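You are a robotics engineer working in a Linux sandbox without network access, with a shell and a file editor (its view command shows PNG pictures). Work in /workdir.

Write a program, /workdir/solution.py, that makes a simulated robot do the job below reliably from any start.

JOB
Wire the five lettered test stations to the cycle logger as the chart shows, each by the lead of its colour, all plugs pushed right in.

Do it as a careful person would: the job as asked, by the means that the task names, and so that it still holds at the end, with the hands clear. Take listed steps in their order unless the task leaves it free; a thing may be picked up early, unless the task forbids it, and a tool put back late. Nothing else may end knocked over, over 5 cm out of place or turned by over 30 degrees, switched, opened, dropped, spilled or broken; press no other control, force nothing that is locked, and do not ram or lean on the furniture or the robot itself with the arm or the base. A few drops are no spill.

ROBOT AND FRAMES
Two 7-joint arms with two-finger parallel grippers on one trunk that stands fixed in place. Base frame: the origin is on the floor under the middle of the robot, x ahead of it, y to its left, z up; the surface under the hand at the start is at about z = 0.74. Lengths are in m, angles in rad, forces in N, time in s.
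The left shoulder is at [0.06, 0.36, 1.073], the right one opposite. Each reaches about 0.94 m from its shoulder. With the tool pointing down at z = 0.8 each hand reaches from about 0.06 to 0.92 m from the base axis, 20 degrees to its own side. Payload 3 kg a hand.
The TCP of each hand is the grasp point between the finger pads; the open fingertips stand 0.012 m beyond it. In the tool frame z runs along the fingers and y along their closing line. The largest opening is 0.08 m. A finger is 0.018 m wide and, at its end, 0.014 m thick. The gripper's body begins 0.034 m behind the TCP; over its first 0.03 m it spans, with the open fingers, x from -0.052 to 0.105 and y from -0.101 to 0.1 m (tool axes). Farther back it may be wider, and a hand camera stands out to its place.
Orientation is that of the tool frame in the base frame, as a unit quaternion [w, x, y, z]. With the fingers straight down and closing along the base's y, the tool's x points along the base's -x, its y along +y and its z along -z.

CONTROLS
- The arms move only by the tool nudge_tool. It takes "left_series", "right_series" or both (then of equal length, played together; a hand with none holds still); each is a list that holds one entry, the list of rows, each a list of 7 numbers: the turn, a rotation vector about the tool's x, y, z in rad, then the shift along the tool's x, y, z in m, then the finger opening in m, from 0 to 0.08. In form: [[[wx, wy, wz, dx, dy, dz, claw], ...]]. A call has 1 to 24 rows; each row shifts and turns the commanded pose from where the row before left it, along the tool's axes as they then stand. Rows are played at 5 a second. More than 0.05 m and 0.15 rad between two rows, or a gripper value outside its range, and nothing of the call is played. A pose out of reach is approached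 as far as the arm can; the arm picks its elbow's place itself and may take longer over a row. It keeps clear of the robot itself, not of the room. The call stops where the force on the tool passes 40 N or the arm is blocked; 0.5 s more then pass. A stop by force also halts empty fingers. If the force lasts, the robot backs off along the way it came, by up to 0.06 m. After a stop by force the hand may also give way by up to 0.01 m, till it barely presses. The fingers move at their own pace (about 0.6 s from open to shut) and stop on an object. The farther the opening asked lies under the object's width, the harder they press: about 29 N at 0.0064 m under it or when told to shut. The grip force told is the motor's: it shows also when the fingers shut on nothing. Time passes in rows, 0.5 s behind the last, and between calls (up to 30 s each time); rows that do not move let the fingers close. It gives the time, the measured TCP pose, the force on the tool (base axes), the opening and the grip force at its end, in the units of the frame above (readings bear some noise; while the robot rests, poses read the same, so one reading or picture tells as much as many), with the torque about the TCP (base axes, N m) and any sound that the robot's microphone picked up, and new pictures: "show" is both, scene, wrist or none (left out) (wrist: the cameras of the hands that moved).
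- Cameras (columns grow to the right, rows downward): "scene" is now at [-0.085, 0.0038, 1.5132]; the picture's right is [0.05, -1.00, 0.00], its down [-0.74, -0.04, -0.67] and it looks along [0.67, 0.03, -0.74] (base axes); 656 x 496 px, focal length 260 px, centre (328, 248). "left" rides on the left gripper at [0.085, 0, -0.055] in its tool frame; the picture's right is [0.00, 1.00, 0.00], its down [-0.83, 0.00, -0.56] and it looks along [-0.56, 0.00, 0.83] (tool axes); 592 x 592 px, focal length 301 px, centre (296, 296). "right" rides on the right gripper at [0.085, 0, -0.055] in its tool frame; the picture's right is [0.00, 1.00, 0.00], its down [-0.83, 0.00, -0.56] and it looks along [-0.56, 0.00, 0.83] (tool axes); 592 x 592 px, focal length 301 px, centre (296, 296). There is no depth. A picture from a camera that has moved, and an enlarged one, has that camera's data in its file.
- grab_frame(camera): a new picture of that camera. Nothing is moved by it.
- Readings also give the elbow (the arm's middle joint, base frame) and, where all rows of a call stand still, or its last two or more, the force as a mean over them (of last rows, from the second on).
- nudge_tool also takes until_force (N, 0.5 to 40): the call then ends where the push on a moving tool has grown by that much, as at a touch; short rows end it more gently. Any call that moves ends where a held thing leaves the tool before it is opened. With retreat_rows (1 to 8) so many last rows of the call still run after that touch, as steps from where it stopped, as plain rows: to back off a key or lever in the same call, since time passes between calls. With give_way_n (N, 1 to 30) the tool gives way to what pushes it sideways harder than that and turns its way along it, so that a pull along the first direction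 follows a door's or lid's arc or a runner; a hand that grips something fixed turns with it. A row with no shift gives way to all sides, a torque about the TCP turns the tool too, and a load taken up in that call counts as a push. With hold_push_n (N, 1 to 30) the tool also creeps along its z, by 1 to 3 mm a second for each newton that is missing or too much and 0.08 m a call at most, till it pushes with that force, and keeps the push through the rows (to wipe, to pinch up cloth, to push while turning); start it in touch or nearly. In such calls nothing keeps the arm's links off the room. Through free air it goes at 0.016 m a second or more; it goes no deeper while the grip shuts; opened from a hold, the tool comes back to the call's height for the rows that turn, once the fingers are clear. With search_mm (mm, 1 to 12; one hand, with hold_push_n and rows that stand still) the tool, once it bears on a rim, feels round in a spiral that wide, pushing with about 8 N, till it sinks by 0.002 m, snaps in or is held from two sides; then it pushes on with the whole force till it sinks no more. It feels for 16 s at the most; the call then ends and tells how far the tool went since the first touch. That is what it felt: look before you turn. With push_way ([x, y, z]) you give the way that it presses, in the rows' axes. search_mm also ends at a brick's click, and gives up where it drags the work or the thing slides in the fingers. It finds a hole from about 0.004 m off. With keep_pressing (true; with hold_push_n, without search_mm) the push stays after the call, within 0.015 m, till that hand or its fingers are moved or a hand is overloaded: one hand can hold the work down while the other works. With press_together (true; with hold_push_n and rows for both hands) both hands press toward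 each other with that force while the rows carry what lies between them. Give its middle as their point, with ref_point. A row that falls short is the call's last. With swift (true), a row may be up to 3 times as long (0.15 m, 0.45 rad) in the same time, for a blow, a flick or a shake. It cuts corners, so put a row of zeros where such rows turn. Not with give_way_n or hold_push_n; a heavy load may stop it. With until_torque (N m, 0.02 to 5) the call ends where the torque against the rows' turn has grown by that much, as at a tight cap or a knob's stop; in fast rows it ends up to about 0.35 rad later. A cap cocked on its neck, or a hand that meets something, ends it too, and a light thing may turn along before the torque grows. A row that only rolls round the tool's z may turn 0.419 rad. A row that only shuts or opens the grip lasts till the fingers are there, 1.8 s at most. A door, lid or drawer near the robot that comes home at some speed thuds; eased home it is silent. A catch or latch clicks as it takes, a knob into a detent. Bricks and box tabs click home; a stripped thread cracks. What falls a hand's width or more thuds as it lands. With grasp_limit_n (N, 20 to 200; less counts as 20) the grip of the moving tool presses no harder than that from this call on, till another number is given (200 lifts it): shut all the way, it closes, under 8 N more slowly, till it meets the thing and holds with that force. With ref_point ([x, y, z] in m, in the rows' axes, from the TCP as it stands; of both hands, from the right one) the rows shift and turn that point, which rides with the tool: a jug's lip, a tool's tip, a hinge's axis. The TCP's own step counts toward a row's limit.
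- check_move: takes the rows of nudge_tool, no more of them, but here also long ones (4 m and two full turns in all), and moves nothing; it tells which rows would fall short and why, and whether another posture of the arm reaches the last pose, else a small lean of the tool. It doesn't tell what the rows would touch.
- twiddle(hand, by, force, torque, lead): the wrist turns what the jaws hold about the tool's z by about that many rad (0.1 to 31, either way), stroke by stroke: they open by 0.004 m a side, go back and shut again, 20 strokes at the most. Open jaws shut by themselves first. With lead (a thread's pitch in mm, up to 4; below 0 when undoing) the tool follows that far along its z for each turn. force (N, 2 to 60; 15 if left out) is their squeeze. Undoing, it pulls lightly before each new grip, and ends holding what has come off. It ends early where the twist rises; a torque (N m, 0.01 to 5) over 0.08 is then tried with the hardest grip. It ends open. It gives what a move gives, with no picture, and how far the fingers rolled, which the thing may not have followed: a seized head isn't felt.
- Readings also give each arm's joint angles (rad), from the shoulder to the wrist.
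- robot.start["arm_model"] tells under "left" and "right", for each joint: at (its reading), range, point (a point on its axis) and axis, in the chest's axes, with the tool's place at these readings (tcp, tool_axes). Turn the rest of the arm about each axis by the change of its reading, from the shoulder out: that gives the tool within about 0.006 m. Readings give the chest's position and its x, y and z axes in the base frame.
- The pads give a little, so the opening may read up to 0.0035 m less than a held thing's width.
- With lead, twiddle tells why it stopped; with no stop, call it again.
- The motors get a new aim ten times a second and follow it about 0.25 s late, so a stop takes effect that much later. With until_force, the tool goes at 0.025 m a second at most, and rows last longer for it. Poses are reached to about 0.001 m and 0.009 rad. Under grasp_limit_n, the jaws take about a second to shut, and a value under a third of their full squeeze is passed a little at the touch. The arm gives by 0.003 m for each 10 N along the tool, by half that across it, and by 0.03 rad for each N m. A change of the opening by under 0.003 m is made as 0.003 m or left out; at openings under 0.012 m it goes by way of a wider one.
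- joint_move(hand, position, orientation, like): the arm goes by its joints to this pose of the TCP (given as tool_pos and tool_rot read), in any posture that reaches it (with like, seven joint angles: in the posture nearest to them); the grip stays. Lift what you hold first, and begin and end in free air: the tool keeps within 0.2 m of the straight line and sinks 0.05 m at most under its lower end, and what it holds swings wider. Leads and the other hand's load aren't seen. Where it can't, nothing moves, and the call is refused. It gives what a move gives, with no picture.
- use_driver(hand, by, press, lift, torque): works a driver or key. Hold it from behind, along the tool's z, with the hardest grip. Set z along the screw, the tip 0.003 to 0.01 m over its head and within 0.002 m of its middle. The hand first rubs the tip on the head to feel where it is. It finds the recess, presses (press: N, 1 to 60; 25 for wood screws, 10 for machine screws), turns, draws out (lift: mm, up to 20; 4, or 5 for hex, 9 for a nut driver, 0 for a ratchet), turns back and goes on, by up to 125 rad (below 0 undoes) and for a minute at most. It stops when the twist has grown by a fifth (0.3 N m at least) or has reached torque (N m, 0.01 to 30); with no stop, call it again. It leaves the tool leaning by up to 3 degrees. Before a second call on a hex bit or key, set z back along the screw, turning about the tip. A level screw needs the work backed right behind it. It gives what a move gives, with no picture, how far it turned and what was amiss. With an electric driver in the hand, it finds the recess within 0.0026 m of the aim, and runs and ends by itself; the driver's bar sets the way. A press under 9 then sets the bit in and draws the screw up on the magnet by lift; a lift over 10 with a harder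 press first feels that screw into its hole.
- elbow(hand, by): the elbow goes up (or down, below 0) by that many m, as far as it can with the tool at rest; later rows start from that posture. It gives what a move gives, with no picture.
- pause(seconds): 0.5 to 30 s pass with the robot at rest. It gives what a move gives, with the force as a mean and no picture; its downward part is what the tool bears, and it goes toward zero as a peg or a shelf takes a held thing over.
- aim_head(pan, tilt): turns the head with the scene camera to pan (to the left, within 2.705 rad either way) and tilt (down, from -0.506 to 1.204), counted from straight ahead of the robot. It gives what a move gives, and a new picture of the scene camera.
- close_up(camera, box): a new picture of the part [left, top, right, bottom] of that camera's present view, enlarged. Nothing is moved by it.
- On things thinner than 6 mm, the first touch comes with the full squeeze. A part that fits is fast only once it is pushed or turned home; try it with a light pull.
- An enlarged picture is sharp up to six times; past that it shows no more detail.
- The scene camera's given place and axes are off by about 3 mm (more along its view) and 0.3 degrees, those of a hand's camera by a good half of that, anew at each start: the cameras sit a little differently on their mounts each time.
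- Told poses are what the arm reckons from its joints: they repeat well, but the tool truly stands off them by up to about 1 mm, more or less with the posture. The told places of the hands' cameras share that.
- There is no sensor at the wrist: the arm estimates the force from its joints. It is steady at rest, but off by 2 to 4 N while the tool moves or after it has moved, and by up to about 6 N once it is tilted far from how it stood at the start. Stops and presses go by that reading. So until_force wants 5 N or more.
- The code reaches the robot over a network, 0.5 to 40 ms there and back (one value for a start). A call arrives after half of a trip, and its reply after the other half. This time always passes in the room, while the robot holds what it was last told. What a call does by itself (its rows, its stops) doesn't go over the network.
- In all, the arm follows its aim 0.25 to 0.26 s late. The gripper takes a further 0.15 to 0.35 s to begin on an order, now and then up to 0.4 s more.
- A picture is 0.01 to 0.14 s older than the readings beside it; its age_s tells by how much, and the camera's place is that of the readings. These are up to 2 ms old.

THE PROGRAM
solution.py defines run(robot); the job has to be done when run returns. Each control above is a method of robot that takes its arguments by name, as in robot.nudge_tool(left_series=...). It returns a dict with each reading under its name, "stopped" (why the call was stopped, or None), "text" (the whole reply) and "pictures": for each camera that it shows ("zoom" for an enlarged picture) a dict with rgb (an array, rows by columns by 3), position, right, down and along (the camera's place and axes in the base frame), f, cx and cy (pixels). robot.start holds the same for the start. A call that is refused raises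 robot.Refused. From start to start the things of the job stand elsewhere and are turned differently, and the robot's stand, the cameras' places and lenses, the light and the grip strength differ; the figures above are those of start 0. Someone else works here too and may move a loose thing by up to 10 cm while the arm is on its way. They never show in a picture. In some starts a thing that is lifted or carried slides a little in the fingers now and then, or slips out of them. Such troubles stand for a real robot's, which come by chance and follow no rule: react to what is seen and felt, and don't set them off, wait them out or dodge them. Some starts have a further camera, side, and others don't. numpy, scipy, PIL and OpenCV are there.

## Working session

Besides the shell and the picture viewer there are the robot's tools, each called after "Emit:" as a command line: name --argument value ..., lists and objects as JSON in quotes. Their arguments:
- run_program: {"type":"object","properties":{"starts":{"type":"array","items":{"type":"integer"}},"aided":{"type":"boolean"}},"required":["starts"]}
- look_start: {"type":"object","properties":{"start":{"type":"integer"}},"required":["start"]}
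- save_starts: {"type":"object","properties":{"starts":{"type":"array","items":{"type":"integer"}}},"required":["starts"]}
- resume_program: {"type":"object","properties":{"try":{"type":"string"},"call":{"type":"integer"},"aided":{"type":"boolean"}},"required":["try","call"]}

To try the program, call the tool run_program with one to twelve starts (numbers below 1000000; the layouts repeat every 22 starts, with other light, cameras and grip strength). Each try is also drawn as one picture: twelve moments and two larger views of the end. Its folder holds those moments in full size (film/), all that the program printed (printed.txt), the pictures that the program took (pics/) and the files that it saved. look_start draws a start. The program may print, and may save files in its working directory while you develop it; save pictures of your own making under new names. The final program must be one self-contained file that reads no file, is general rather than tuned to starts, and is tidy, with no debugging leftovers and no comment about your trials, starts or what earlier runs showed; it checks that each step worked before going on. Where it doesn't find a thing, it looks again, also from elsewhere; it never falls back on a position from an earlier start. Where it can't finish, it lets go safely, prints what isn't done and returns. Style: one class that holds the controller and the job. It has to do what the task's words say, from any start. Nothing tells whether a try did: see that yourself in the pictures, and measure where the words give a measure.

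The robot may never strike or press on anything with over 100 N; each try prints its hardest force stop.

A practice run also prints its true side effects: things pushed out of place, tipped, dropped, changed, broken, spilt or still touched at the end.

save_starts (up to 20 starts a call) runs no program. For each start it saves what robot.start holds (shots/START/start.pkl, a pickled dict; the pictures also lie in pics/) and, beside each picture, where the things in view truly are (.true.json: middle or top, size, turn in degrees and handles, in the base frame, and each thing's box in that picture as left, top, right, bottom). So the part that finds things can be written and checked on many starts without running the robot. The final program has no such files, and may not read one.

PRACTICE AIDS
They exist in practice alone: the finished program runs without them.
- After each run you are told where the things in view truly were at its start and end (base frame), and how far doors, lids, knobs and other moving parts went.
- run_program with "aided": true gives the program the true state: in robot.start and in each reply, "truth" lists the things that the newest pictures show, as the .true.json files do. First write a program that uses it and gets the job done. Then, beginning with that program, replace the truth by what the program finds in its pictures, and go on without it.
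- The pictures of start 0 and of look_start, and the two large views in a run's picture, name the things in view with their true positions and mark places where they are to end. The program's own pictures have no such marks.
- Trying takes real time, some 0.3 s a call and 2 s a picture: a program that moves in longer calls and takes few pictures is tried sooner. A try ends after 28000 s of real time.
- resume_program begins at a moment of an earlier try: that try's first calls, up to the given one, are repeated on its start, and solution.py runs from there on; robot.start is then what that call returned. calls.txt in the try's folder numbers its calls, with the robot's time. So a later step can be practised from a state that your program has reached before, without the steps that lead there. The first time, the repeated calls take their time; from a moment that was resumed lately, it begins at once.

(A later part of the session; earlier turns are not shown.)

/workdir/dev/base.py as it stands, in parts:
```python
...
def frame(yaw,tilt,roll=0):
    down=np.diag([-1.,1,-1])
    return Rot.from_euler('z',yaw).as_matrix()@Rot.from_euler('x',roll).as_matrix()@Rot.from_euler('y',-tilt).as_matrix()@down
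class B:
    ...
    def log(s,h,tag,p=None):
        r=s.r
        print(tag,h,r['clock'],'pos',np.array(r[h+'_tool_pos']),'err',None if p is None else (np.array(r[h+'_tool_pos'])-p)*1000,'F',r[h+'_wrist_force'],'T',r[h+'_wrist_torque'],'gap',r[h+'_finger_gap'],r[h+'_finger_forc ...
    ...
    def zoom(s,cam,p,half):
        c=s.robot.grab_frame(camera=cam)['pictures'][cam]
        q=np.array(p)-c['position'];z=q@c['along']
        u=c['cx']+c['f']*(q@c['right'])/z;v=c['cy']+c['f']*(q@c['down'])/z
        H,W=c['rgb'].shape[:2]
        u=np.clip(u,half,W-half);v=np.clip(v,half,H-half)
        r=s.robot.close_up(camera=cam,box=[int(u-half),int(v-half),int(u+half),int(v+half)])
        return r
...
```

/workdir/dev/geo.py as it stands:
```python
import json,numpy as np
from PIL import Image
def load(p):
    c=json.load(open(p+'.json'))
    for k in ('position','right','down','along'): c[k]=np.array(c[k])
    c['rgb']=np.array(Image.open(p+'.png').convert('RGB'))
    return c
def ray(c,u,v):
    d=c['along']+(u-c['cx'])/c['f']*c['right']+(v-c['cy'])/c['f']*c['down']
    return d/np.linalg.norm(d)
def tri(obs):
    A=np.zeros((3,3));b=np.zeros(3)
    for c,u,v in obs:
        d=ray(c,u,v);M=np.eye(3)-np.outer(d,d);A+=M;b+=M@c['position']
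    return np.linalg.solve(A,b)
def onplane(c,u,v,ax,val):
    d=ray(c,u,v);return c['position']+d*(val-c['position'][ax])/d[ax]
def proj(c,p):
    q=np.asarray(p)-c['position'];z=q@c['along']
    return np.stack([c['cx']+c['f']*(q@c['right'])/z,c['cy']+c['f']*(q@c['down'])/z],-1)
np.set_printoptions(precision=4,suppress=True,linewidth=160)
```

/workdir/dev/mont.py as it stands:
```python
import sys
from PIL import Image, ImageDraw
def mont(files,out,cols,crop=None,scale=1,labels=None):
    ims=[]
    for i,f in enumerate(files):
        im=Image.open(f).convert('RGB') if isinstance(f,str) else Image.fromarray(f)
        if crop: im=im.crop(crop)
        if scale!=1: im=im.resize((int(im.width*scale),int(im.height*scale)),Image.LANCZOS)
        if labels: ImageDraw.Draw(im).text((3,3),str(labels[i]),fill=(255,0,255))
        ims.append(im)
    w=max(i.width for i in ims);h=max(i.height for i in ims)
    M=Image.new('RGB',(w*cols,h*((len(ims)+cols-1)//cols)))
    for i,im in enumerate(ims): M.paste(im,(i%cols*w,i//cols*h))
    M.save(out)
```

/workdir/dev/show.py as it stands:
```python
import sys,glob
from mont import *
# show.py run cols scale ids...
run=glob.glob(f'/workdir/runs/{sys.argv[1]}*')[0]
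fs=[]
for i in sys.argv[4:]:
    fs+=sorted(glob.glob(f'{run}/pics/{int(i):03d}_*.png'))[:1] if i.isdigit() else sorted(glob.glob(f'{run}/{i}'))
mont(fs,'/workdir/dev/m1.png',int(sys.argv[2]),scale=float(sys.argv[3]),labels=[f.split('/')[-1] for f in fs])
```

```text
truly, at the start (base frame, m): yellow test lead middle [0.529, 0.241, 0.743]; yellow plug middle [0.634, 0.26, 0.747], turned -95.0 degrees; yellow plug middle [0.629, 0.204, 0.747], turned -95.0 degrees; red test lead middle [0.483, 0.39, 0.742]; red plug middle [0.59, 0.394, 0.747], turned -103.0 degrees; red plug middle [0.577, 0.34, 0.747], turned -103.0 degrees; white test lead middle [0.572, -0.025, 0.743]; white plug middle [0.681, -0.023, 0.747], turned -101.0 degrees; white plug middle [0.665, -0.075, 0.747], turned -103.0 degrees; blue test lead middle [0.561, 0.059, 0.745]; blue plug middle [0.641, 0.124, 0.747], turned -65.0 degrees; blue plug middle [0.67, 0.079, 0.747], turned -67.0 degrees; orange test lead middle [0.447, -0.201, 0.738]; orange plug middle [0.55, -0.228, 0.747], turned -120.0 degrees; orange plug middle [0.522, -0.276, 0.747], turned -120.0 degrees
truly, at the end (base frame, m): yellow test lead middle [0.529, 0.241, 0.743]; yellow plug middle [0.634, 0.26, 0.747], turned -95.0 degrees; yellow plug middle [0.629, 0.204, 0.747], turned -95.0 degrees; red test lead middle [0.483, 0.39, 0.742]; red plug middle [0.59, 0.394, 0.747], turned -103.0 degrees; red plug middle [0.577, 0.34, 0.747], turned -103.0 degrees; white test lead middle [0.572, -0.025, 0.743]; white plug middle [0.681, -0.023, 0.747], turned -101.0 degrees; white plug middle [0.665, -0.075, 0.747], turned -103.0 degrees; blue test lead middle [0.561, 0.059, 0.745]; blue plug middle [0.641, 0.124, 0.747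], turned -65.0 degrees; blue plug middle [0.67, 0.079, 0.747], turned -67.0 degrees; orange test lead middle [0.447, -0.201, 0.738]; orange plug middle [0.55, -0.228, 0.747], turned -120.0 degrees; orange plug middle [0.522, -0.276, 0.747], turned -120.0 degrees
"chest position": [-0.0, -0.0, 1.0729], "chest axes": [[1.0, 0.0, 0.0], [0.0, 1.0, 0.0], [0.0, 0.0, 1.0]], "head pan, tilt": [0.169, 0.81], "truth": [{"name": "yellow test lead", "centre": [0.529, 0.241, 0.743], "corners": [[0.547, 0.305, 0.742], [0.48, 0.275, 0.742], [0.511, 0.174, 0.742], [0.602, 0.206, 0.747]], "top_z": 0.747}, {"name": "yellow plug", "centre": [0.634, 0.26, 0.747], "size": [0.014, 0.014, 0.058], "yaw": -95.0, "tilt": 90, "foot_top_z": [0.74, 0.754]}, {"name": "yellow plug", "centre": [0.629, 0.204, 0.747], "size": [0.014, 0.014, 0.058], "yaw": -95.0, "tilt": 90, "foot_top_z": [0.74, 0.754]}, {"name": "red test lead", "centre": [0.483, 0.39, 0.742], "corners": [[0.458, 0.451, 0.742], [0.435, 0.345, 0.741], [0.551, 0.346, 0.747], [0.563, 0.4, 0.747]], "top_z": 0.747}, {"name": "red plug", "centre": [0.59, 0.394, 0.747], "size": [0.014, 0.014, 0.058], "yaw": -103.0, "tilt": 90, "foot_top_z": [0.74, 0.754]}, {"name": "red plug", "centre": [0.577, 0.34, 0.747], "size": [0.014, 0.014, 0.058], "yaw": -103.0, "tilt": 90, "foot_top_z": [0.74, 0.754]}, {"name": "white test lead", "centre": [0.572, -0.025, 0.743], "corners": [[0.543, 0.029, 0.742], [0.521, -0.063, 0.742], [0.639, -0.069, 0.747], [0.655, -0.018, 0.747]], "top_z": 0.747}, {"name": "white plug", "centre": [0.681, -0.023, 0.747], "size": [0.014, 0.014, 0.058], "yaw": -101.0, "tilt": 90, "foot_top_z": [0.74, 0.754]}, {"name": "white plug", "centre": [0.665, -0.075, 0.747], "size": [0.014, 0.014, 0.058], "yaw": -103.0, "tilt": 90, "foot_top_z":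 [0.74, 0.754]}, {"name": "blue test lead", "centre": [0.561, 0.059, 0.745], "corners": [[0.616, 0.112, 0.747], [0.502, 0.09, 0.742], [0.557, -0.007, 0.748], [0.645, 0.069, 0.747]], "top_z": 0.748}, {"name": "blue plug", "centre": [0.641, 0.124, 0.747], "size": [0.014, 0.014, 0.058], "yaw": -65.0, "tilt": 90, "foot_top_z": [0.74, 0.754]}, {"name": "blue plug", "centre": [0.67, 0.079, 0.747], "size": [0.014, 0.014, 0.058], "yaw": -67.0, "tilt": 90, "foot_top_z": [0.74, 0.755]}, {"name": "orange test lead", "centre": [0.447, -0.201, 0.738], "corners": [[0.49, -0.15, 0.743], [0.417, -0.15, 0.735], [0.403, -0.254, 0.733], [0.499, -0.263, 0.747]], "top_z": 0.747}, {"name": "orange plug", "centre": [0.55, -0.228, 0.747], "size": [0.014, 0.014, 0.058], "yaw": -120.0, "tilt": 90, "foot_top_z": [0.74, 0.754]}, {"name": "orange plug", "centre": [0.522, -0.276, 0.747], "size": [0.014, 0.014, 0.058], "yaw": -120.0, "tilt": 90, "foot_top_z": [0.74, 0.754]}]}

start 11: the program ran to its end; ended at 3 s after 7 calls; force stops 0; side effects: none; picture: runs/009_start11/film.png
truly, at the start (base frame, m): yellow test lead middle [0.522, 0.178, 0.743]; yellow plug middle [0.627, 0.196, 0.747], turned -96.0 degrees; yellow plug middle [0.622, 0.14, 0.747], turned -96.0 degrees; red test lead middle [0.662, 0.401, 0.743]; red plug middle [0.762, 0.439, 0.747], turned -84.0 degrees; red plug middle [0.767, 0.383, 0.747], turned -84.0 degrees; white test lead middle [0.559, -0.229, 0.745]; white plug middle [0.649, -0.17, 0.747], turned -71.0 degrees; white plug middle [0.666, -0.223, 0.748], turned -73.0 degrees; blue test lead middle [0.565, 0.021, 0.743]; blue plug middle [0.653, 0.082, 0.747], turned -70.0 degrees; blue plug middle [0.672, 0.029, 0.747], turned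 -70.0 degrees; orange test lead middle [0.566, -0.281, 0.743]; orange plug middle [0.672, -0.278, 0.747], turned -104.0 degrees; orange plug middle [0.66, -0.331, 0.747], turned -103.0 degrees
truly, at the end (base frame, m): yellow test lead middle [0.522, 0.178, 0.743]; yellow plug middle [0.627, 0.196, 0.747], turned -96.0 degrees; yellow plug middle [0.622, 0.14, 0.747], turned -96.0 degrees; red test lead middle [0.662, 0.401, 0.743]; red plug middle [0.762, 0.439, 0.747], turned -84.0 degrees; red plug middle [0.767, 0.383, 0.747], turned -84.0 degrees; white test lead middle [0.559, -0.229, 0.745]; white plug middle [0.649, -0.17, 0.747], turned -71.0 degrees; white plug middle [0.666, -0.223, 0.748], turned -73.0 degrees; blue test lead middle [0.565, 0.021, 0.743]; blue plug middle [0.653, 0.082, 0.747], turned -70.0 degrees; blue plug middle [0.672, 0.029, 0.747], turned -70.0 degrees; orange test lead middle [0.566, -0.281, 0.743]; orange plug middle [0.672, -0.278, 0.747], turned -104.0 degrees; orange plug middle [0.66, -0.331, 0.747], turned -103.0 degrees
": [0.0002, -0.0001, 1.073], "chest axes": [[1.0, 0.0, 0.0], [0.0, 1.0, 0.0001], [0.0, -0.0001, 1.0]], "head pan, tilt": [0.023, 0.805], "truth": [{"name": "yellow test lead", "centre": [0.522, 0.178, 0.743], "corners": [[0.541, 0.242, 0.742], [0.474, 0.212, 0.742], [0.503, 0.112, 0.742], [0.595, 0.143, 0.747]], "top_z": 0.747}, {"name": "yellow plug", "centre": [0.627, 0.196, 0.747], "size": [0.014, 0.014, 0.058], "yaw": -96.0, "tilt": 90, "foot_top_z": [0.74, 0.754]}, {"name": "yellow plug", "centre": [0.622, 0.14, 0.747], "size": [0.014, 0.014, 0.058], "yaw": -96.0, "tilt": 90, "foot_top_z": [0.74, 0.754]}, {"name": "red test lead", "centre": [0.662, 0.401, 0.743], "corners": [[0.735, 0.436, 0.747],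 [0.619, 0.452, 0.742], [0.631, 0.344, 0.742], [0.74, 0.381, 0.747]], "top_z": 0.747}, {"name": "red plug", "centre": [0.762, 0.439, 0.747], "size": [0.014, 0.014, 0.058], "yaw": -84.0, "tilt": 90, "foot_top_z": [0.74, 0.754]}, {"name": "red plug", "centre": [0.767, 0.383, 0.747], "size": [0.014, 0.014, 0.058], "yaw": -84.0, "tilt": 90, "foot_top_z": [0.74, 0.754]}, {"name": "white test lead", "centre": [0.559, -0.229, 0.745], "corners": [[0.623, -0.179, 0.747], [0.506, -0.2, 0.743], [0.538, -0.289, 0.746], [0.641, -0.23, 0.748]], "top_z": 0.748}, {"name": "white plug", "centre": [0.649, -0.17, 0.747], "size": [0.014, 0.014, 0.058], "yaw": -71.0, "tilt": 90, "foot_top_z": [0.74, 0.754]}, {"name": "white plug", "centre": [0.666, -0.223, 0.748], "size": [0.014, 0.014, 0.058], "yaw": -73.0, "tilt": 88, "foot_top_z": [0.739, 0.756]}, {"name": "blue test lead", "centre": [0.565, 0.021, 0.743], "corners": [[0.628, 0.073, 0.747], [0.513, 0.064, 0.742], [0.552, -0.046, 0.742], [0.646, 0.02, 0.747]], "top_z": 0.747}, {"name": "blue plug", "centre": [0.653, 0.082, 0.747], "size": [0.014, 0.014, 0.058], "yaw": -70.0, "tilt": 90, "foot_top_z": [0.74, 0.754]}, {"name": "blue plug", "centre": [0.672, 0.029, 0.747], "size": [0.014, 0.014, 0.058], "yaw": -70.0, "tilt": 90, "foot_top_z": [0.74, 0.754]}, {"name": "orange test lead", "centre": [0.566, -0.281, 0.743], "corners": [[0.593, -0.221, 0.742], [0.522, -0.241, 0.742], [0.538, -0.344, 0.742], [0.633, -0.325, 0.747]], "top_z": 0.747}, {"name": "orange plug", "centre": [0.672, -0.278, 0.747], "size": [0.014, 0.014, 0.058], "yaw": -104.0, "tilt": 90, "foot_top_z": [0.74, 0.754]}, {"name": "orange plug", "centre": [0.66, -0.331, 0.747], "size": [0.014, 0.014, 0.058], "yaw": -103.0, "tilt": 90, "foot_top_z": [0.74, 0.754]}]}
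```

```bash
cd /workdir/dev; ls ../runs/009_start0 ../runs/009_start0/pics | tr '\n' ' '; python3 - <<'E'
from mont import *
import glob
f=[sorted(glob.glob(f'../runs/009_start{s}/pics/*zoom.png')) for s in range(12)]
mont([f[1][0],f[2][1],f[8][0],f[1][2],f[6][2],f[8][2],f[1][3],f[1][5],f[6][5]],'m1.png',3,scale=0.85)
E
```

```text
../runs/009_start0: calls.txt film film.png pics printed.txt solution.py truth.json  ../runs/009_start0/pics: 000_left.json 000_left.png 000_right.json 000_right.png 000_scene.json 000_scene.png 001_left.json 001_left.png 001_right.json 001_right.png 001_scene.json 001_scene.png 002_zoom.json 002_zoom.png 003_zoom.json 003_zoom.png 004_zoom.json 004_zoom.png 005_zoom.json 005_zoom.png 006_zoom.json 006_zoom.png 007_zoom.json 007_zoom.png 
```

View /workdir/dev/m1.png

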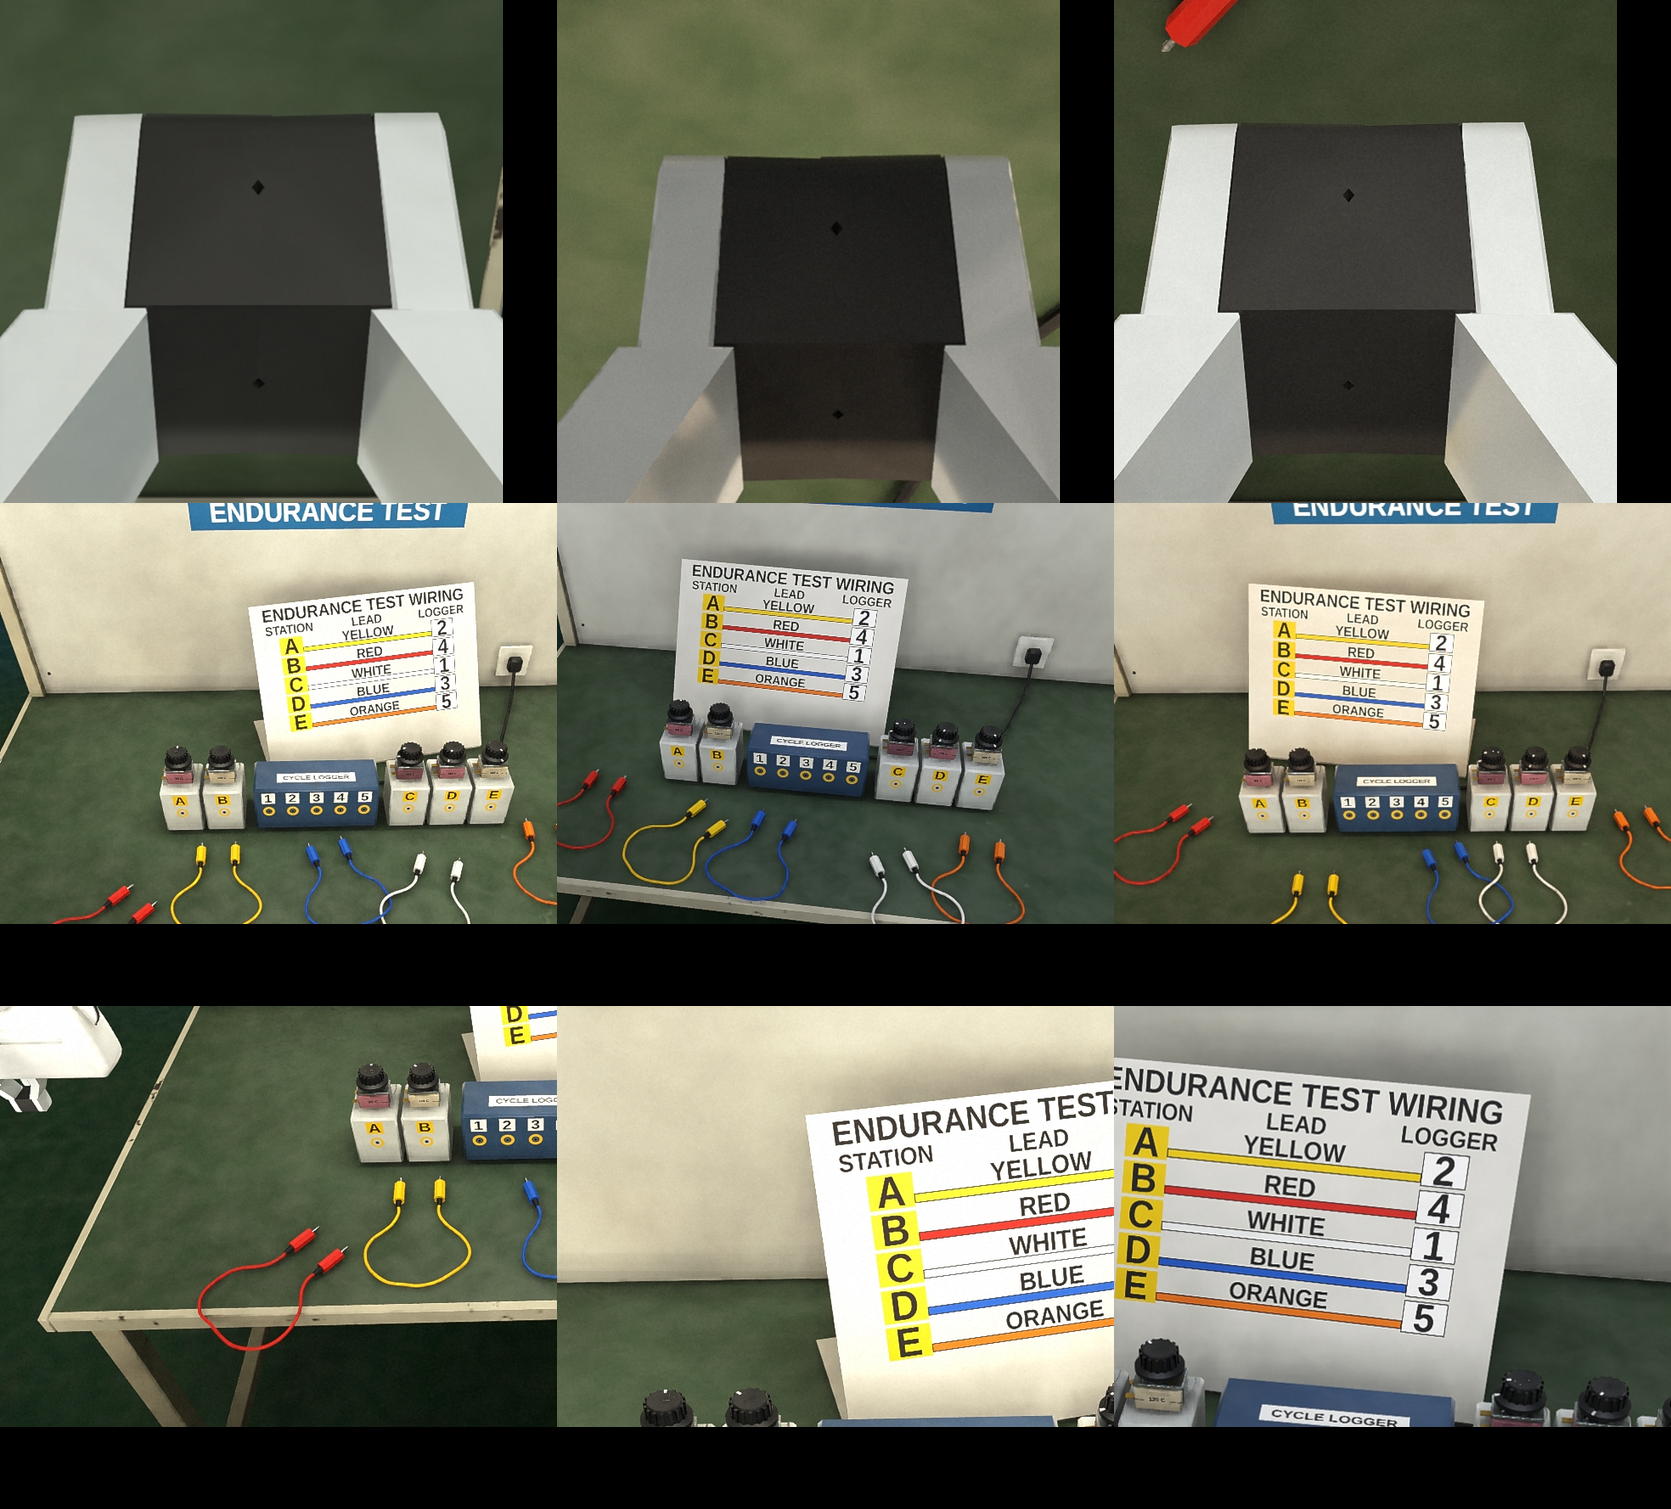

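```bash
cd /workdir
cd dev; python3 - <<'E'
from geo import *
import cv2,glob
st={}
for s in range(12):
    T=json.load(open(f'../shots/{s}/pics/000_scene.true.json'))['things']
    for n in ('005_zoom','006_zoom','000_left','000_right','001_left','001_right'):
        c=load(f'../runs/009_start{s}/pics/{n}')
        hsv=cv2.cvtColor(cv2.GaussianBlur(c['rgb'],(0,0),0.8).astype(np.float32)/255,cv2.COLOR_RGB2HSV)
        H,W=hsv.shape[:2]
        for t in T:
            if 'plug' not in t['name']: continue
            u,v=proj(c,t['centre']).astype(int)
            if not(20<u<W-20 and 20<v<(H-20 if 'zoom' in n else 330)): continue
            p=hsv[v-15:v+15,u-15:u+15].reshape(-1,3)
            bg=np.median(p,0)
            rgb=cv2.cvtColor(p[None],cv2.COLOR_HSV2RGB)[0]
            d=np.linalg.norm(rgb-np.median(rgb,0),axis=1)
            sel=p[d>0.6*np.percentile(d,97)]
            h=sel[:,0].copy(); h[h>330]-=360
            st.setdefault(t['name'],[]).append([np.median(h),*np.median(sel[:,1:],0),np.median(sel[:,2])/bg[2]])
            st.setdefault('table',[]).append([*bg,1])
for k,v in st.items():
    print(k,len(v));print(np.percentile(v,[0,3,50,97,100],axis=0).T.round(2))
E
```

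```text
yellow plug 78
[[44.37 44.63 48.55 54.15 57.82]
 [ 0.59  0.64  0.82  0.91  0.93]
 [ 0.72  0.73  0.88  0.99  0.99]
 [ 1.49  1.69  2.43  3.09  3.27]]
table 364
[[  5.1   15.97  69.18 210.   220.5 ]
 [  0.07   0.14   0.3    0.62   0.86]
 [  0.18   0.24   0.36   0.56   0.74]
 [  1.     1.     1.     1.     1.  ]]
red plug 59
[[ 2.26  2.33  4.05 10.73 27.5 ]
 [ 0.45  0.63  0.76  0.84  0.85]
 [ 0.22  0.51  0.79  0.97  0.98]
 [ 0.44  1.02  2.18  2.89  2.98]]
white plug 75
[[ 28.42  30.44  46.67 157.8  184.  ]
 [  0.     0.     0.07   0.14   0.15]
 [  0.72   0.76   0.91   1.     1.  ]
 [  1.61   1.75   2.41   3.14   3.48]]
blue plug 89
[[215.51 216.57 219.1  221.06 221.85]
 [  0.55   0.6    0.72   0.78   0.79]
 [  0.52   0.53   0.65   0.89   0.91]
 [  1.47   1.62   2.09   2.68   3.04]]
orange plug 63
[[21.18 21.42 24.49 50.62 86.67]
 [ 0.24  0.35  0.79  0.89  0.9 ]
 [ 0.16  0.17  0.88  0.98  0.99]
 [ 0.29  0.34  2.39  3.24  3.37]]
```

```bash
cd /workdir/dev; cat > p0_head.py <<'E'
"""Wire five test stations to the cycle logger as the chart on the bench shows.

The head camera finds the sockets and reads the chart and the labels. Each plug is
then located, taken from above, measured in the fingers, lined up with its socket
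by the hand camera and pushed home. At the end every socket is inspected.
"""
import itertools

import cv2
import numpy as np
from scipy.optimize import linear_sum_assignment
from scipy.spatial.transform import Rotation

HANDS = ("left", "right")
UP = np.array([0.0, 0.0, 1.0])
TABLE_Z = 0.74

# Plug: an octagonal body with a pin in front and a black boot behind. Its frame
# lies in the middle of the body, with x toward the pin.
PLUG_RADIUS = 0.007
HALF_BODY = 0.016
PIN_LENGTH = 0.014
BOOT_LENGTH = 0.012
CORD_LENGTH = 0.35
HUES = {"red": (-25, 13), "orange": (14, 36), "yellow": (37, 65), "blue": (200, 245)}
COLOURS = (*HUES, "white")

# Rig: a row of boxes whose front faces carry a socket, ringed in yellow, under each label.
SOCKET_HEIGHT = 0.042
RING_RADII = (0.0056, 0.0096)
LABEL_RISE = 0.028
BOX_HEIGHT = 0.082
BOX_DEPTH = 0.10
KNOB_SETBACK = 0.020
KNOB_HEIGHT = 0.135

E
cat > p1_vision.py <<'E'

# ---------------------------------------------------------------- geometry

def heading(yaw):
    """Level unit vector(s) at this yaw."""
    return np.stack([np.cos(yaw), np.sin(yaw), np.zeros_like(yaw)], -1)


def turn(yaw, pitch=0.0):
    """Frame whose x points along the yaw and is raised by the pitch."""
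    return Rotation.from_euler("ZY", [yaw, -pitch]).as_matrix()


def tool_frame(yaw, tilt):
    """Fingers down and leaning toward the yaw by the tilt, the camera behind them."""
    return turn(yaw, tilt) @ np.diag([-1.0, 1.0, -1.0])


def wrap(angle):
    return (angle + np.pi) % (2 * np.pi) - np.pi


def ramp(value, low, high):
    return np.clip((value - low) / (high - low), 0.0, 1.0)


def camera_axes(picture):
    return np.array([picture["right"], picture["down"], picture["along"]], float)


def project(picture, points):
    """Pixel indices (column, row) of points in the base frame."""
    local = (np.asarray(points) - picture["position"]) @ camera_axes(picture).T
    centre = np.array([picture["cx"], picture["cy"]]) - 0.5
    return centre + picture["f"] * local[..., :2] / np.maximum(local[..., 2:], 1e-3)


def sight_lines(picture, pixels):
    centre = np.array([picture["cx"], picture["cy"]]) - 0.5
    flat = (np.asarray(pixels, float) - centre) / picture["f"]
    return np.concatenate([flat, np.ones_like(flat[..., :1])], -1) @ camera_axes(picture)


def at_height(picture, pixels, z):
    """Where the pixels' lines of sight meet the level plane z."""
    rays = sight_lines(picture, pixels)
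    return picture["position"] + rays * (z - picture["position"][2]) / np.minimum(rays[..., 2:], -1e-3)


def pixels_per_metre(picture, point):
    return picture["f"] / max((point - picture["position"]) @ picture["along"], 1e-3)


def sample(image, pixels):
    """Bilinear values of an image at pixels of any array shape; zero outside it."""
    flat = np.asarray(pixels, np.float32).reshape(-1, 2)
    count = len(flat)
    flat = np.pad(flat, ((0, -count % 1024), (0, 0))).reshape(-1, 1024, 2)
    values = cv2.remap(image, np.clip(flat, -9, 9999), None, cv2.INTER_LINEAR)
    return values.reshape(-1, *image.shape[2:])[:count].reshape(pixels.shape[:-1] + image.shape[2:])


def grid(origin, down, right, rows, columns):
    """Points origin + r * down + c * right for all r in rows and c in columns."""
    return origin + np.multiply.outer(rows, down)[:, None] + np.multiply.outer(columns, right)[None]


# ---------------------------------------------------------------- image tools

def smooth(picture, sigma=0.7):
    return cv2.GaussianBlur(picture["rgb"].astype(np.float32) / 255, (0, 0), sigma)


def disc(diameter):
    size = int(diameter) | 1
    return cv2.getStructuringElement(cv2.MORPH_ELLIPSE, (size, size))


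def blobs(mask, least):
    """Pixel lists (column, row) of the connected parts of a mask."""
    count, labels, stats, _ = cv2.connectedComponentsWithStats(mask.astype(np.uint8))
    return [np.argwhere(labels == k)[:, ::-1].astype(float)
            for k in range(1, count) if stats[k, cv2.CC_STAT_AREA] >= least]


def colour_map(rgb, colour, level=None):
    """How well each pixel has this colour, 0 to 1. White must outshine the level."""
    hue, saturation, value = np.moveaxis(cv2.cvtColor(rgb, cv2.COLOR_RGB2HSV), -1, 0)
    if colour == "white":
        return (ramp(-saturation, -0.34, -0.22) * ramp(value / level, 1.25, 1.6)).astype(np.float32)
    low, high = HUES[colour]
    hue = np.where(hue > 320, hue - 360, hue)
    window = ramp(hue, low - 2, low + 2) * ramp(-hue, -high - 2, -high + 2)
    return (window * ramp(saturation, 0.38, 0.58) * ramp(value, 0.08, 0.16)).astype(np.float32)


def yellowness(rgb):
    red, green, blue = np.moveaxis(rgb, -1, 0)
    return (np.minimum(red, 1.15 * green) - blue) / (red + green + 0.15)


def edge_samples(picture, starts, ends, count):
    """Pixels along straight edges, the unit normals to their right and the edges' lengths."""
    first, last = project(picture, starts), project(picture, ends)
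    along = last - first
    length = np.linalg.norm(along, axis=-1)
    normal = np.stack([-along[..., 1], along[..., 0]], -1) / (length[..., None] + 1e-6)
    share = ((np.arange(count) + 0.5) / count)[:, None]
    return first[..., None, :] + share * along[..., None, :], normal[..., None, :], length


def step_across(image, pixels, normal, reach):
    """Rise of the image along the normals, over a wide and a narrow span."""
    return sum(sample(image, pixels + span * normal) - sample(image, pixels - span * normal)
               for span in (reach, 0.4 * reach)) / 2


def maximise(score, guess, spread, reach, rounds=14, batch=240):
    """Cross-entropy search. score(candidates, reach) rates many candidates at once;
    reach, the span in pixels over which edges are felt, shrinks from round to round."""
    random = np.random.default_rng(0)
    best, spread = np.array(guess, float), np.array(spread, float)
    mean, cover = best, np.diag(spread ** 2)
    for span in np.geomspace(*reach, rounds):
        trials = mean + random.standard_normal((batch, len(best))) @ np.linalg.cholesky(cover).T
        trials[0] = best
        values = score(trials, span)
        elite = trials[np.argsort(-values)[:batch // 10]]
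        best = elite[0]
        cover = 0.25 * cover + 0.75 * (elite - mean).T @ (elite - mean) / len(elite)
        mean = elite.mean(0)
    return best, values.max()


# ---------------------------------------------------------------- hand camera

def fit_camera_offset(picture, tcp, axes):
    """True minus told place of a hand camera (tool axes), from its view of the shut pads."""
    mirror = np.array([1, -1, 1])
    corners = np.array(PAD_OUTLINE)
    starts = np.concatenate([corners[:-1], corners[1:] * mirror])
    ends = np.concatenate([corners[1:], corners[:-1] * mirror])
    brightness = np.log(smooth(picture).mean(-1) + 0.05)

    def score(offsets, reach):
        origin = (tcp - offsets @ axes.T)[:, None]
        pixels, normal, _ = edge_samples(picture, origin + starts @ axes.T, origin + ends @ axes.T, 12)
        return np.tanh(step_across(brightness, pixels, normal, reach)).mean((1, 2))

    return maximise(score, np.zeros(3), np.full(3, 0.0025), (30, 1.5), 20, 500)


# ---------------------------------------------------------------- sockets and labels

def find_socket_row(picture):
    """The ten socket rings, from left to right, as points at socket height; or None."""
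    z = TABLE_Z + SOCKET_HEIGHT
    tint = yellowness(smooth(picture, 0.5))
    angles = np.linspace(0, 2 * np.pi, 12, endpoint=False)
    circle = np.stack([np.zeros(12), np.cos(angles), np.sin(angles)], -1)
    pixels = np.argwhere(cv2.dilate(tint, disc(25)) > 0.15)[:, ::-1]
    centres = at_height(picture, pixels, z)
    near = (centres[:, 0] > 0.4) & (centres[:, 0] < 1.05)
    pixels, centres = pixels[near], centres[near]
    if len(pixels) == 0:
        return None
    hole, ring, around = (sample(tint, project(picture, centres[:, None] + radius * circle))
                          for radius in (0.003, np.mean(RING_RADII), 0.013))
    response = np.zeros(tint.shape, np.float32)
    response[pixels[:, 1], pixels[:, 0]] = np.quantile(ring - np.maximum(hole, around), 0.3, axis=1)
    peaks = np.argwhere((response >= cv2.dilate(response, disc(11))) & (response > 0.03))
    peaks = peaks[np.argsort(-response[tuple(peaks.T)])[:30]]
    points, strength = at_height(picture, peaks[:, ::-1], z), response[tuple(peaks.T)]
    best, best_sum = None, 0.0
    for first, second in itertools.combinations(points, 2):
        span = np.linalg.norm(second - first)
        if span < 0.2:
            continue
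        members = np.flatnonzero(np.abs(np.cross(second - first, points - first)[:, 2]) < 0.004 * span)[:10]
        if len(members) == 10 and strength[members].sum() > best_sum:
            best, best_sum = points[members], strength[members].sum()
    if best is None:
        return None
    best = best[np.argsort(-best[:, 1])]
    gaps = np.linalg.norm(np.diff(best, axis=0), axis=1)
    return best if gaps.min() > 0.03 and gaps.max() < 0.12 else None


def fit_ring(picture, guess, yaw, spread, hidden=None):
    """Middle of the socket ring near the guess and the share of its outline that was seen.
    spread gives the doubt in the rig's axes; hidden masks pixels that must not count."""
    axes = turn(yaw)
    angles = np.linspace(0, 2 * np.pi, 40, endpoint=False)
    circle = np.stack([np.zeros(40), np.cos(angles), np.sin(angles)], -1) @ axes.T
    offsets = np.concatenate([radius * circle for radius in RING_RADII])
    outward = project(picture, guess + offsets) - project(picture, guess)
    tangent = np.concatenate([np.roll(half, -1, 0) - np.roll(half, 1, 0) for half in np.split(outward, 2)])
    normal = np.stack([-tangent[:, 1], tangent[:, 0]], -1) / np.linalg.norm(tangent, axis=1)[:, None]
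    normal *= (np.sign((normal * outward).sum(1)) * np.repeat([1, -1], 40))[:, None]
    tint = yellowness(smooth(picture))
    weight = np.ones(80) if hidden is None else 1 - sample(hidden, project(picture, guess + offsets))
    weight /= weight.sum() + 1e-6
    spread = np.array(spread)

    def contrast(shifts, reach):
        pixels = project(picture, (guess + shifts @ axes.T)[:, None] + offsets)
        return step_across(tint, pixels, normal, reach)

    def score(shifts, reach):
        return np.tanh(2.5 * contrast(shifts, reach)) @ weight - 0.002 * ((shifts / spread) ** 2).sum(1)

    scale = pixels_per_metre(picture, guess)
    shift, _ = maximise(score, np.zeros(3), spread, (0.0025 * scale, 1.2), 18, 400)
    return guess + axes @ shift, float((contrast(shift[None], 0.0008 * scale + 1)[0] > 0.1) @ weight)


def glyph(patch):
    """The dark sign in the middle of an upright colour patch, cut out at a standard size."""
    light = patch[..., :2].mean(-1)
    size = len(light)
    core = light[size // 5:-size // 5, size // 5:-size // 5]
    ink = 1 - ramp(light, *np.percentile(core, [4, 85]))
    parts = blobs(cv2.morphologyEx((ink > 0.55).astype(np.uint8), cv2.MORPH_OPEN, disc(3)), size)
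    parts = [p for p in parts if 0.3 * size < np.ptp(p[:, 1]) < 0.8 * size and np.ptp(p[:, 0]) < 0.8 * size]
    if not parts:
        return None
    part = min(parts, key=lambda p: np.linalg.norm(p.mean(0) - size / 2))
    (left, top), (right, bottom) = part.min(0).astype(int), part.max(0).astype(int) + 1
    sign = cv2.resize(ink[top:bottom, left:right].astype(np.float32), (16, 20), interpolation=cv2.INTER_AREA)
    sign = cv2.GaussianBlur(sign, (0, 0), 0.8).ravel()
    return (sign - sign.mean()) / (np.linalg.norm(sign - sign.mean()) + 1e-6)


def read_label(picture, socket, yaw):
    """The sign over a socket, and whether it is on yellow (a station) or white (the logger)."""
    span = np.linspace(-0.013, 0.013, 64)
    points = grid(socket + LABEL_RISE * UP, -UP, -turn(yaw)[:, 1], span, span)
    patch = sample(smooth(picture, 0.4), project(picture, points))
    return glyph(patch), np.percentile(yellowness(patch[12:-12, 12:-12]), 70) > 0.17


def pair_signs(seen, known):
    """For each seen sign the index of the known one that it is; None if in doubt."""
    if len(seen) != len(known) or any(sign is None for sign in (*seen, *known)):
        return None
    likeness = np.array(seen) @ np.array(known).T
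    rows, columns = linear_sum_assignment(-likeness)
    agreed = (likeness.argmax(1) == columns).sum() >= len(seen) - 1
    return columns if agreed and likeness[rows, columns].min() > 0.55 else None


# ---------------------------------------------------------------- chart

def find_chart_bars(picture):
    """End pixels (left, right) of the chart's coloured bars, by colour; or None."""
    rgb = smooth(picture, 0.5)
    light = rgb.min(-1)
    found = {}
    for colour in ("red", "orange", "blue"):
        found[colour] = []
        for part in blobs(colour_map(rgb, colour) > 0.5, 40):
            middle = part.mean(0)
            along, across = np.linalg.svd(part - middle, full_matrices=False)[2]
            along *= np.sign(along[0])
            reach, width = (part - middle) @ along, 3.5 * np.std((part - middle) @ across)
            beside = middle + np.outer(reach[::5], along)
            paper = min(np.percentile(sample(light, beside + side * (width + 1) * across), 70) for side in (-1, 1))
            if np.ptp(reach) > max(14 * width, 40) and abs(along[1]) < 0.5 and paper > 0.3:
                found[colour].append(middle + np.outer([reach.min(), reach.max()], along))
    for bars in itertools.product(*found.values()):
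        lengths = [np.linalg.norm(bar[1] - bar[0]) for bar in bars]
        if max(lengths) < 1.2 * min(lengths) and np.ptp(bars, axis=0).max() < 0.9 * min(lengths):
            return dict(zip(found, bars))
    return None


def read_chart(picture):
    """The chart's rows as (station sign, lead colour, logger sign); or None."""
    bars = find_chart_bars(picture)
    if bars is None:
        return None
    rgb = smooth(picture, 0.5)
    ends = np.array(list(bars.values()))
    length = np.linalg.norm(ends[:, 1] - ends[:, 0], axis=1).mean()
    yellow = cv2.morphologyEx((colour_map(rgb, "yellow") > 0.4).astype(np.uint8), cv2.MORPH_CLOSE,
                              disc(0.05 * length))
    dark = (rgb[..., 0] < 0.55 * np.median(rgb[yellow > 0, 0])) if yellow.any() else yellow
    letters = [(p.min(0) + p.max(0)) / 2 for p in blobs(dark, (0.04 * length) ** 2)
               if sample(yellow.astype(np.float32), p).mean() > 0.6 and np.ptp(p, axis=0).max() < 0.2 * length]
    letters = sorted((p for p in letters if np.linalg.norm(p - ends[:, 0].mean(0)) < 0.7 * length),
                     key=lambda p: p[1])
    if len(letters) != 5:
        return None
    rows = np.linalg.norm(ends[:, None, 0] - np.array(letters), axis=-1).argmin(1)
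    if len(set(rows)) != 3:
        return None
    slope, base = np.polyfit(rows, ends.reshape(3, 4), 1)
    span = np.linspace(-0.55, 0.55, 64)
    colours, signs = [], []
    for row, letter in enumerate(letters):
        left, right = (base + row * slope).reshape(2, 2)
        bar = right - left
        digit = right + 0.09 * bar - 0.15 * slope[2:]
        stripe = sample(rgb, left + np.linspace(0.1, 0.9, 30)[None, :, None] * bar)
        colours.append([colour_map(stripe, colour).mean() for colour in HUES] + [0.2])
        signs.append([glyph(sample(rgb, grid(centre, down, 0.17 * bar, span, span)))
                      for centre, down in ((letter, slope[:2]), (digit, slope[2:]))])
    chosen = linear_sum_assignment(-np.array(colours))[1]
    return [(letter, COLOURS[k], digit) for (letter, digit), k in zip(signs, chosen)]
E
cat > t_pad.py <<'E'
import sys;sys.path.insert(0,'.')
from geo import load,json
exec(open('p0_head.py').read()+open('p1_vision.py').read())
np.set_printoptions(precision=5,suppress=True,linewidth=160)
def st(s):
    return json.loads(open(f'../runs/009_start{s}/printed.txt').read().strip().split('\n')[0])
def tool(c):
    # tool axes from the camera's axes
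    a=np.radians(34.2)
    M=np.array([[0,1,0],[-np.cos(a),0,-np.sin(a)],[-np.sin(a),0,np.cos(a)]])
    return camera_axes(c).T@M
L=[]
for s in range(12):
    r=st(s)
    for h,n in (('left','002_zoom'),('right','003_zoom')):
        c=load(f'../runs/009_start{s}/pics/{n}')
        w,x,y,z=r[h+'_tool_rot'];R=Rotation.from_quat([x,y,z,w]).as_matrix()
        L.append((c,np.array(r[h+'_tool_pos']),R))
A=np.array([camera_axes(c)@R for c,p,R in L]);print(A.mean(0),A.std(0))
A=np.array([(c['position']-p)@R for c,p,R in L]);print(A.mean(0),A.std(0))
c,p,R=L[2]
pts=[]
for u,v in [(76,115),(142,114),(126,306.5),(147,307),(440,113),(375,114),(392,306.5),(371,307)]:
    d=sight_lines(c,[u/.85,v/.85])@R;o=(c['position']-p)@R
    pts.append(o+d*(0.009-o[0])/d[0])
pts=np.array(pts);print(pts)
o=(pts[:4]+pts[4:]*[1,-1,1])/2
for it in range(2):
  for sg in (1,-1):
    PAD_OUTLINE=o[::sg]
    res=[fit_camera_offset(*l) for l in L]
    off=np.array([r[0] for r in res]);print(sg,np.round([r[1] for r in res],2),off.mean(0),off.std(0))
  break
E
python3 t_pad.py
```

```text
[[-0.00011  1.       0.00052]
 [-0.82699  0.00019 -0.56223]
 [-0.56224 -0.00049  0.82699]] [[0.00127 0.00001 0.00127]
 [0.00066 0.00088 0.00096]
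 [0.00096 0.00156 0.00066]]
[ 0.0852 -0.     -0.0549] [0.00051 0.00051 0.00038]
[[ 0.009   -0.0126   0.01161]
 [ 0.009   -0.00751  0.01172]
 [ 0.009   -0.00741 -0.00461]
 [ 0.009   -0.00601 -0.00464]
 [ 0.009    0.01554  0.01189]
 [ 0.009    0.0105   0.01178]
 [ 0.009    0.0103  -0.00457]
 [ 0.009    0.0089  -0.00461]]
1 [0.57 0.6  0.54 0.55 0.51 0.44 0.57 0.5  0.53 0.51 0.56 0.53 0.59 0.57 0.52 0.56 0.59 0.56 0.55 0.55 0.55 0.56 0.54 0.48] [ 0.00522 -0.00023 -0.00249] [0.00169 0.00145 0.00165]
-1 [0.12 0.31 0.13 0.29 0.25 0.33 0.16 0.27 0.19 0.37 0.11 0.24 0.3  0.32 0.09 0.23 0.31 0.28 0.13 0.12 0.33 0.3  0.38 0.32] [-0.00423  0.00044 -0.00218] [0.00904 0.00337 0.00619]
```

```bash
cd /workdir/dev; cat >> t_pad.py <<'E'
M=np.array([[0,1,0],[-0.827,0,-0.5622],[-0.5622,0,0.827]])
L=[(c,c['position']-(camera_axes(c).T@M)@[0.085,0,-0.055],camera_axes(c).T@M) for c,p,R in L]
PAD_OUTLINE=o
res=[fit_camera_offset(*l) for l in L]
off=np.array([r[0] for r in res]);print((off*1000).round(1).T, off.mean(0),off.std(0))
ims=[]
for k in (2,5,8):
    c,p,R=L[k];im=c['rgb'].copy()
    for m in (1,-1):
        uv=project(c,p-R@off[k]+(o*[1,m,1])@R.T)
        cv2.polylines(im,[(uv*16).astype(np.int32)],False,(255,0,0),1,cv2.LINE_AA,4)
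    ims.append(im)
from mont import mont
mont(ims,'m1.png',3,scale=0.8)
E
python3 t_pad.py | tail -5
```

```text
1 [0.57 0.6  0.54 0.55 0.51 0.44 0.57 0.5  0.53 0.51 0.56 0.53 0.59 0.57 0.52 0.56 0.59 0.56 0.55 0.55 0.55 0.56 0.54 0.48] [ 0.00522 -0.00023 -0.00249] [0.00169 0.00145 0.00165]
-1 [0.12 0.31 0.13 0.29 0.25 0.33 0.16 0.27 0.19 0.37 0.11 0.24 0.3  0.32 0.09 0.23 0.31 0.28 0.13 0.12 0.33 0.3  0.38 0.32] [-0.00423  0.00044 -0.00218] [0.00904 0.00337 0.00619]
[[ 4.4  4.6  0.4  6.3  5.8  7.6  7.2  7.5  3.8  3.6  7.4  5.5  7.3  4.5  4.7  4.5  3.3  6.2  8.   5.5  5.9  4.3  4.5  7.5]
 [-3.2  0.7 -0.5  0.7 -0.4 -2.2  1.2 -0.5  0.6 -1.   0.7  0.2 -1.8 -3.2  1.9 -0.   1.3  0.4 -1.   0.1  0.3  0.1 -0.6 -0.3]
 [-2.8 -5.2  1.1 -1.7 -2.1 -0.7 -3.1 -5.8 -1.3 -2.3 -4.9 -0.4 -4.5 -2.7 -1.1 -0.4 -0.5 -1.2 -3.5 -1.6 -3.1 -2.8 -2.4 -4.9]] [ 0.00543 -0.00027 -0.00241] [0.00176 0.00127 0.00172]
```

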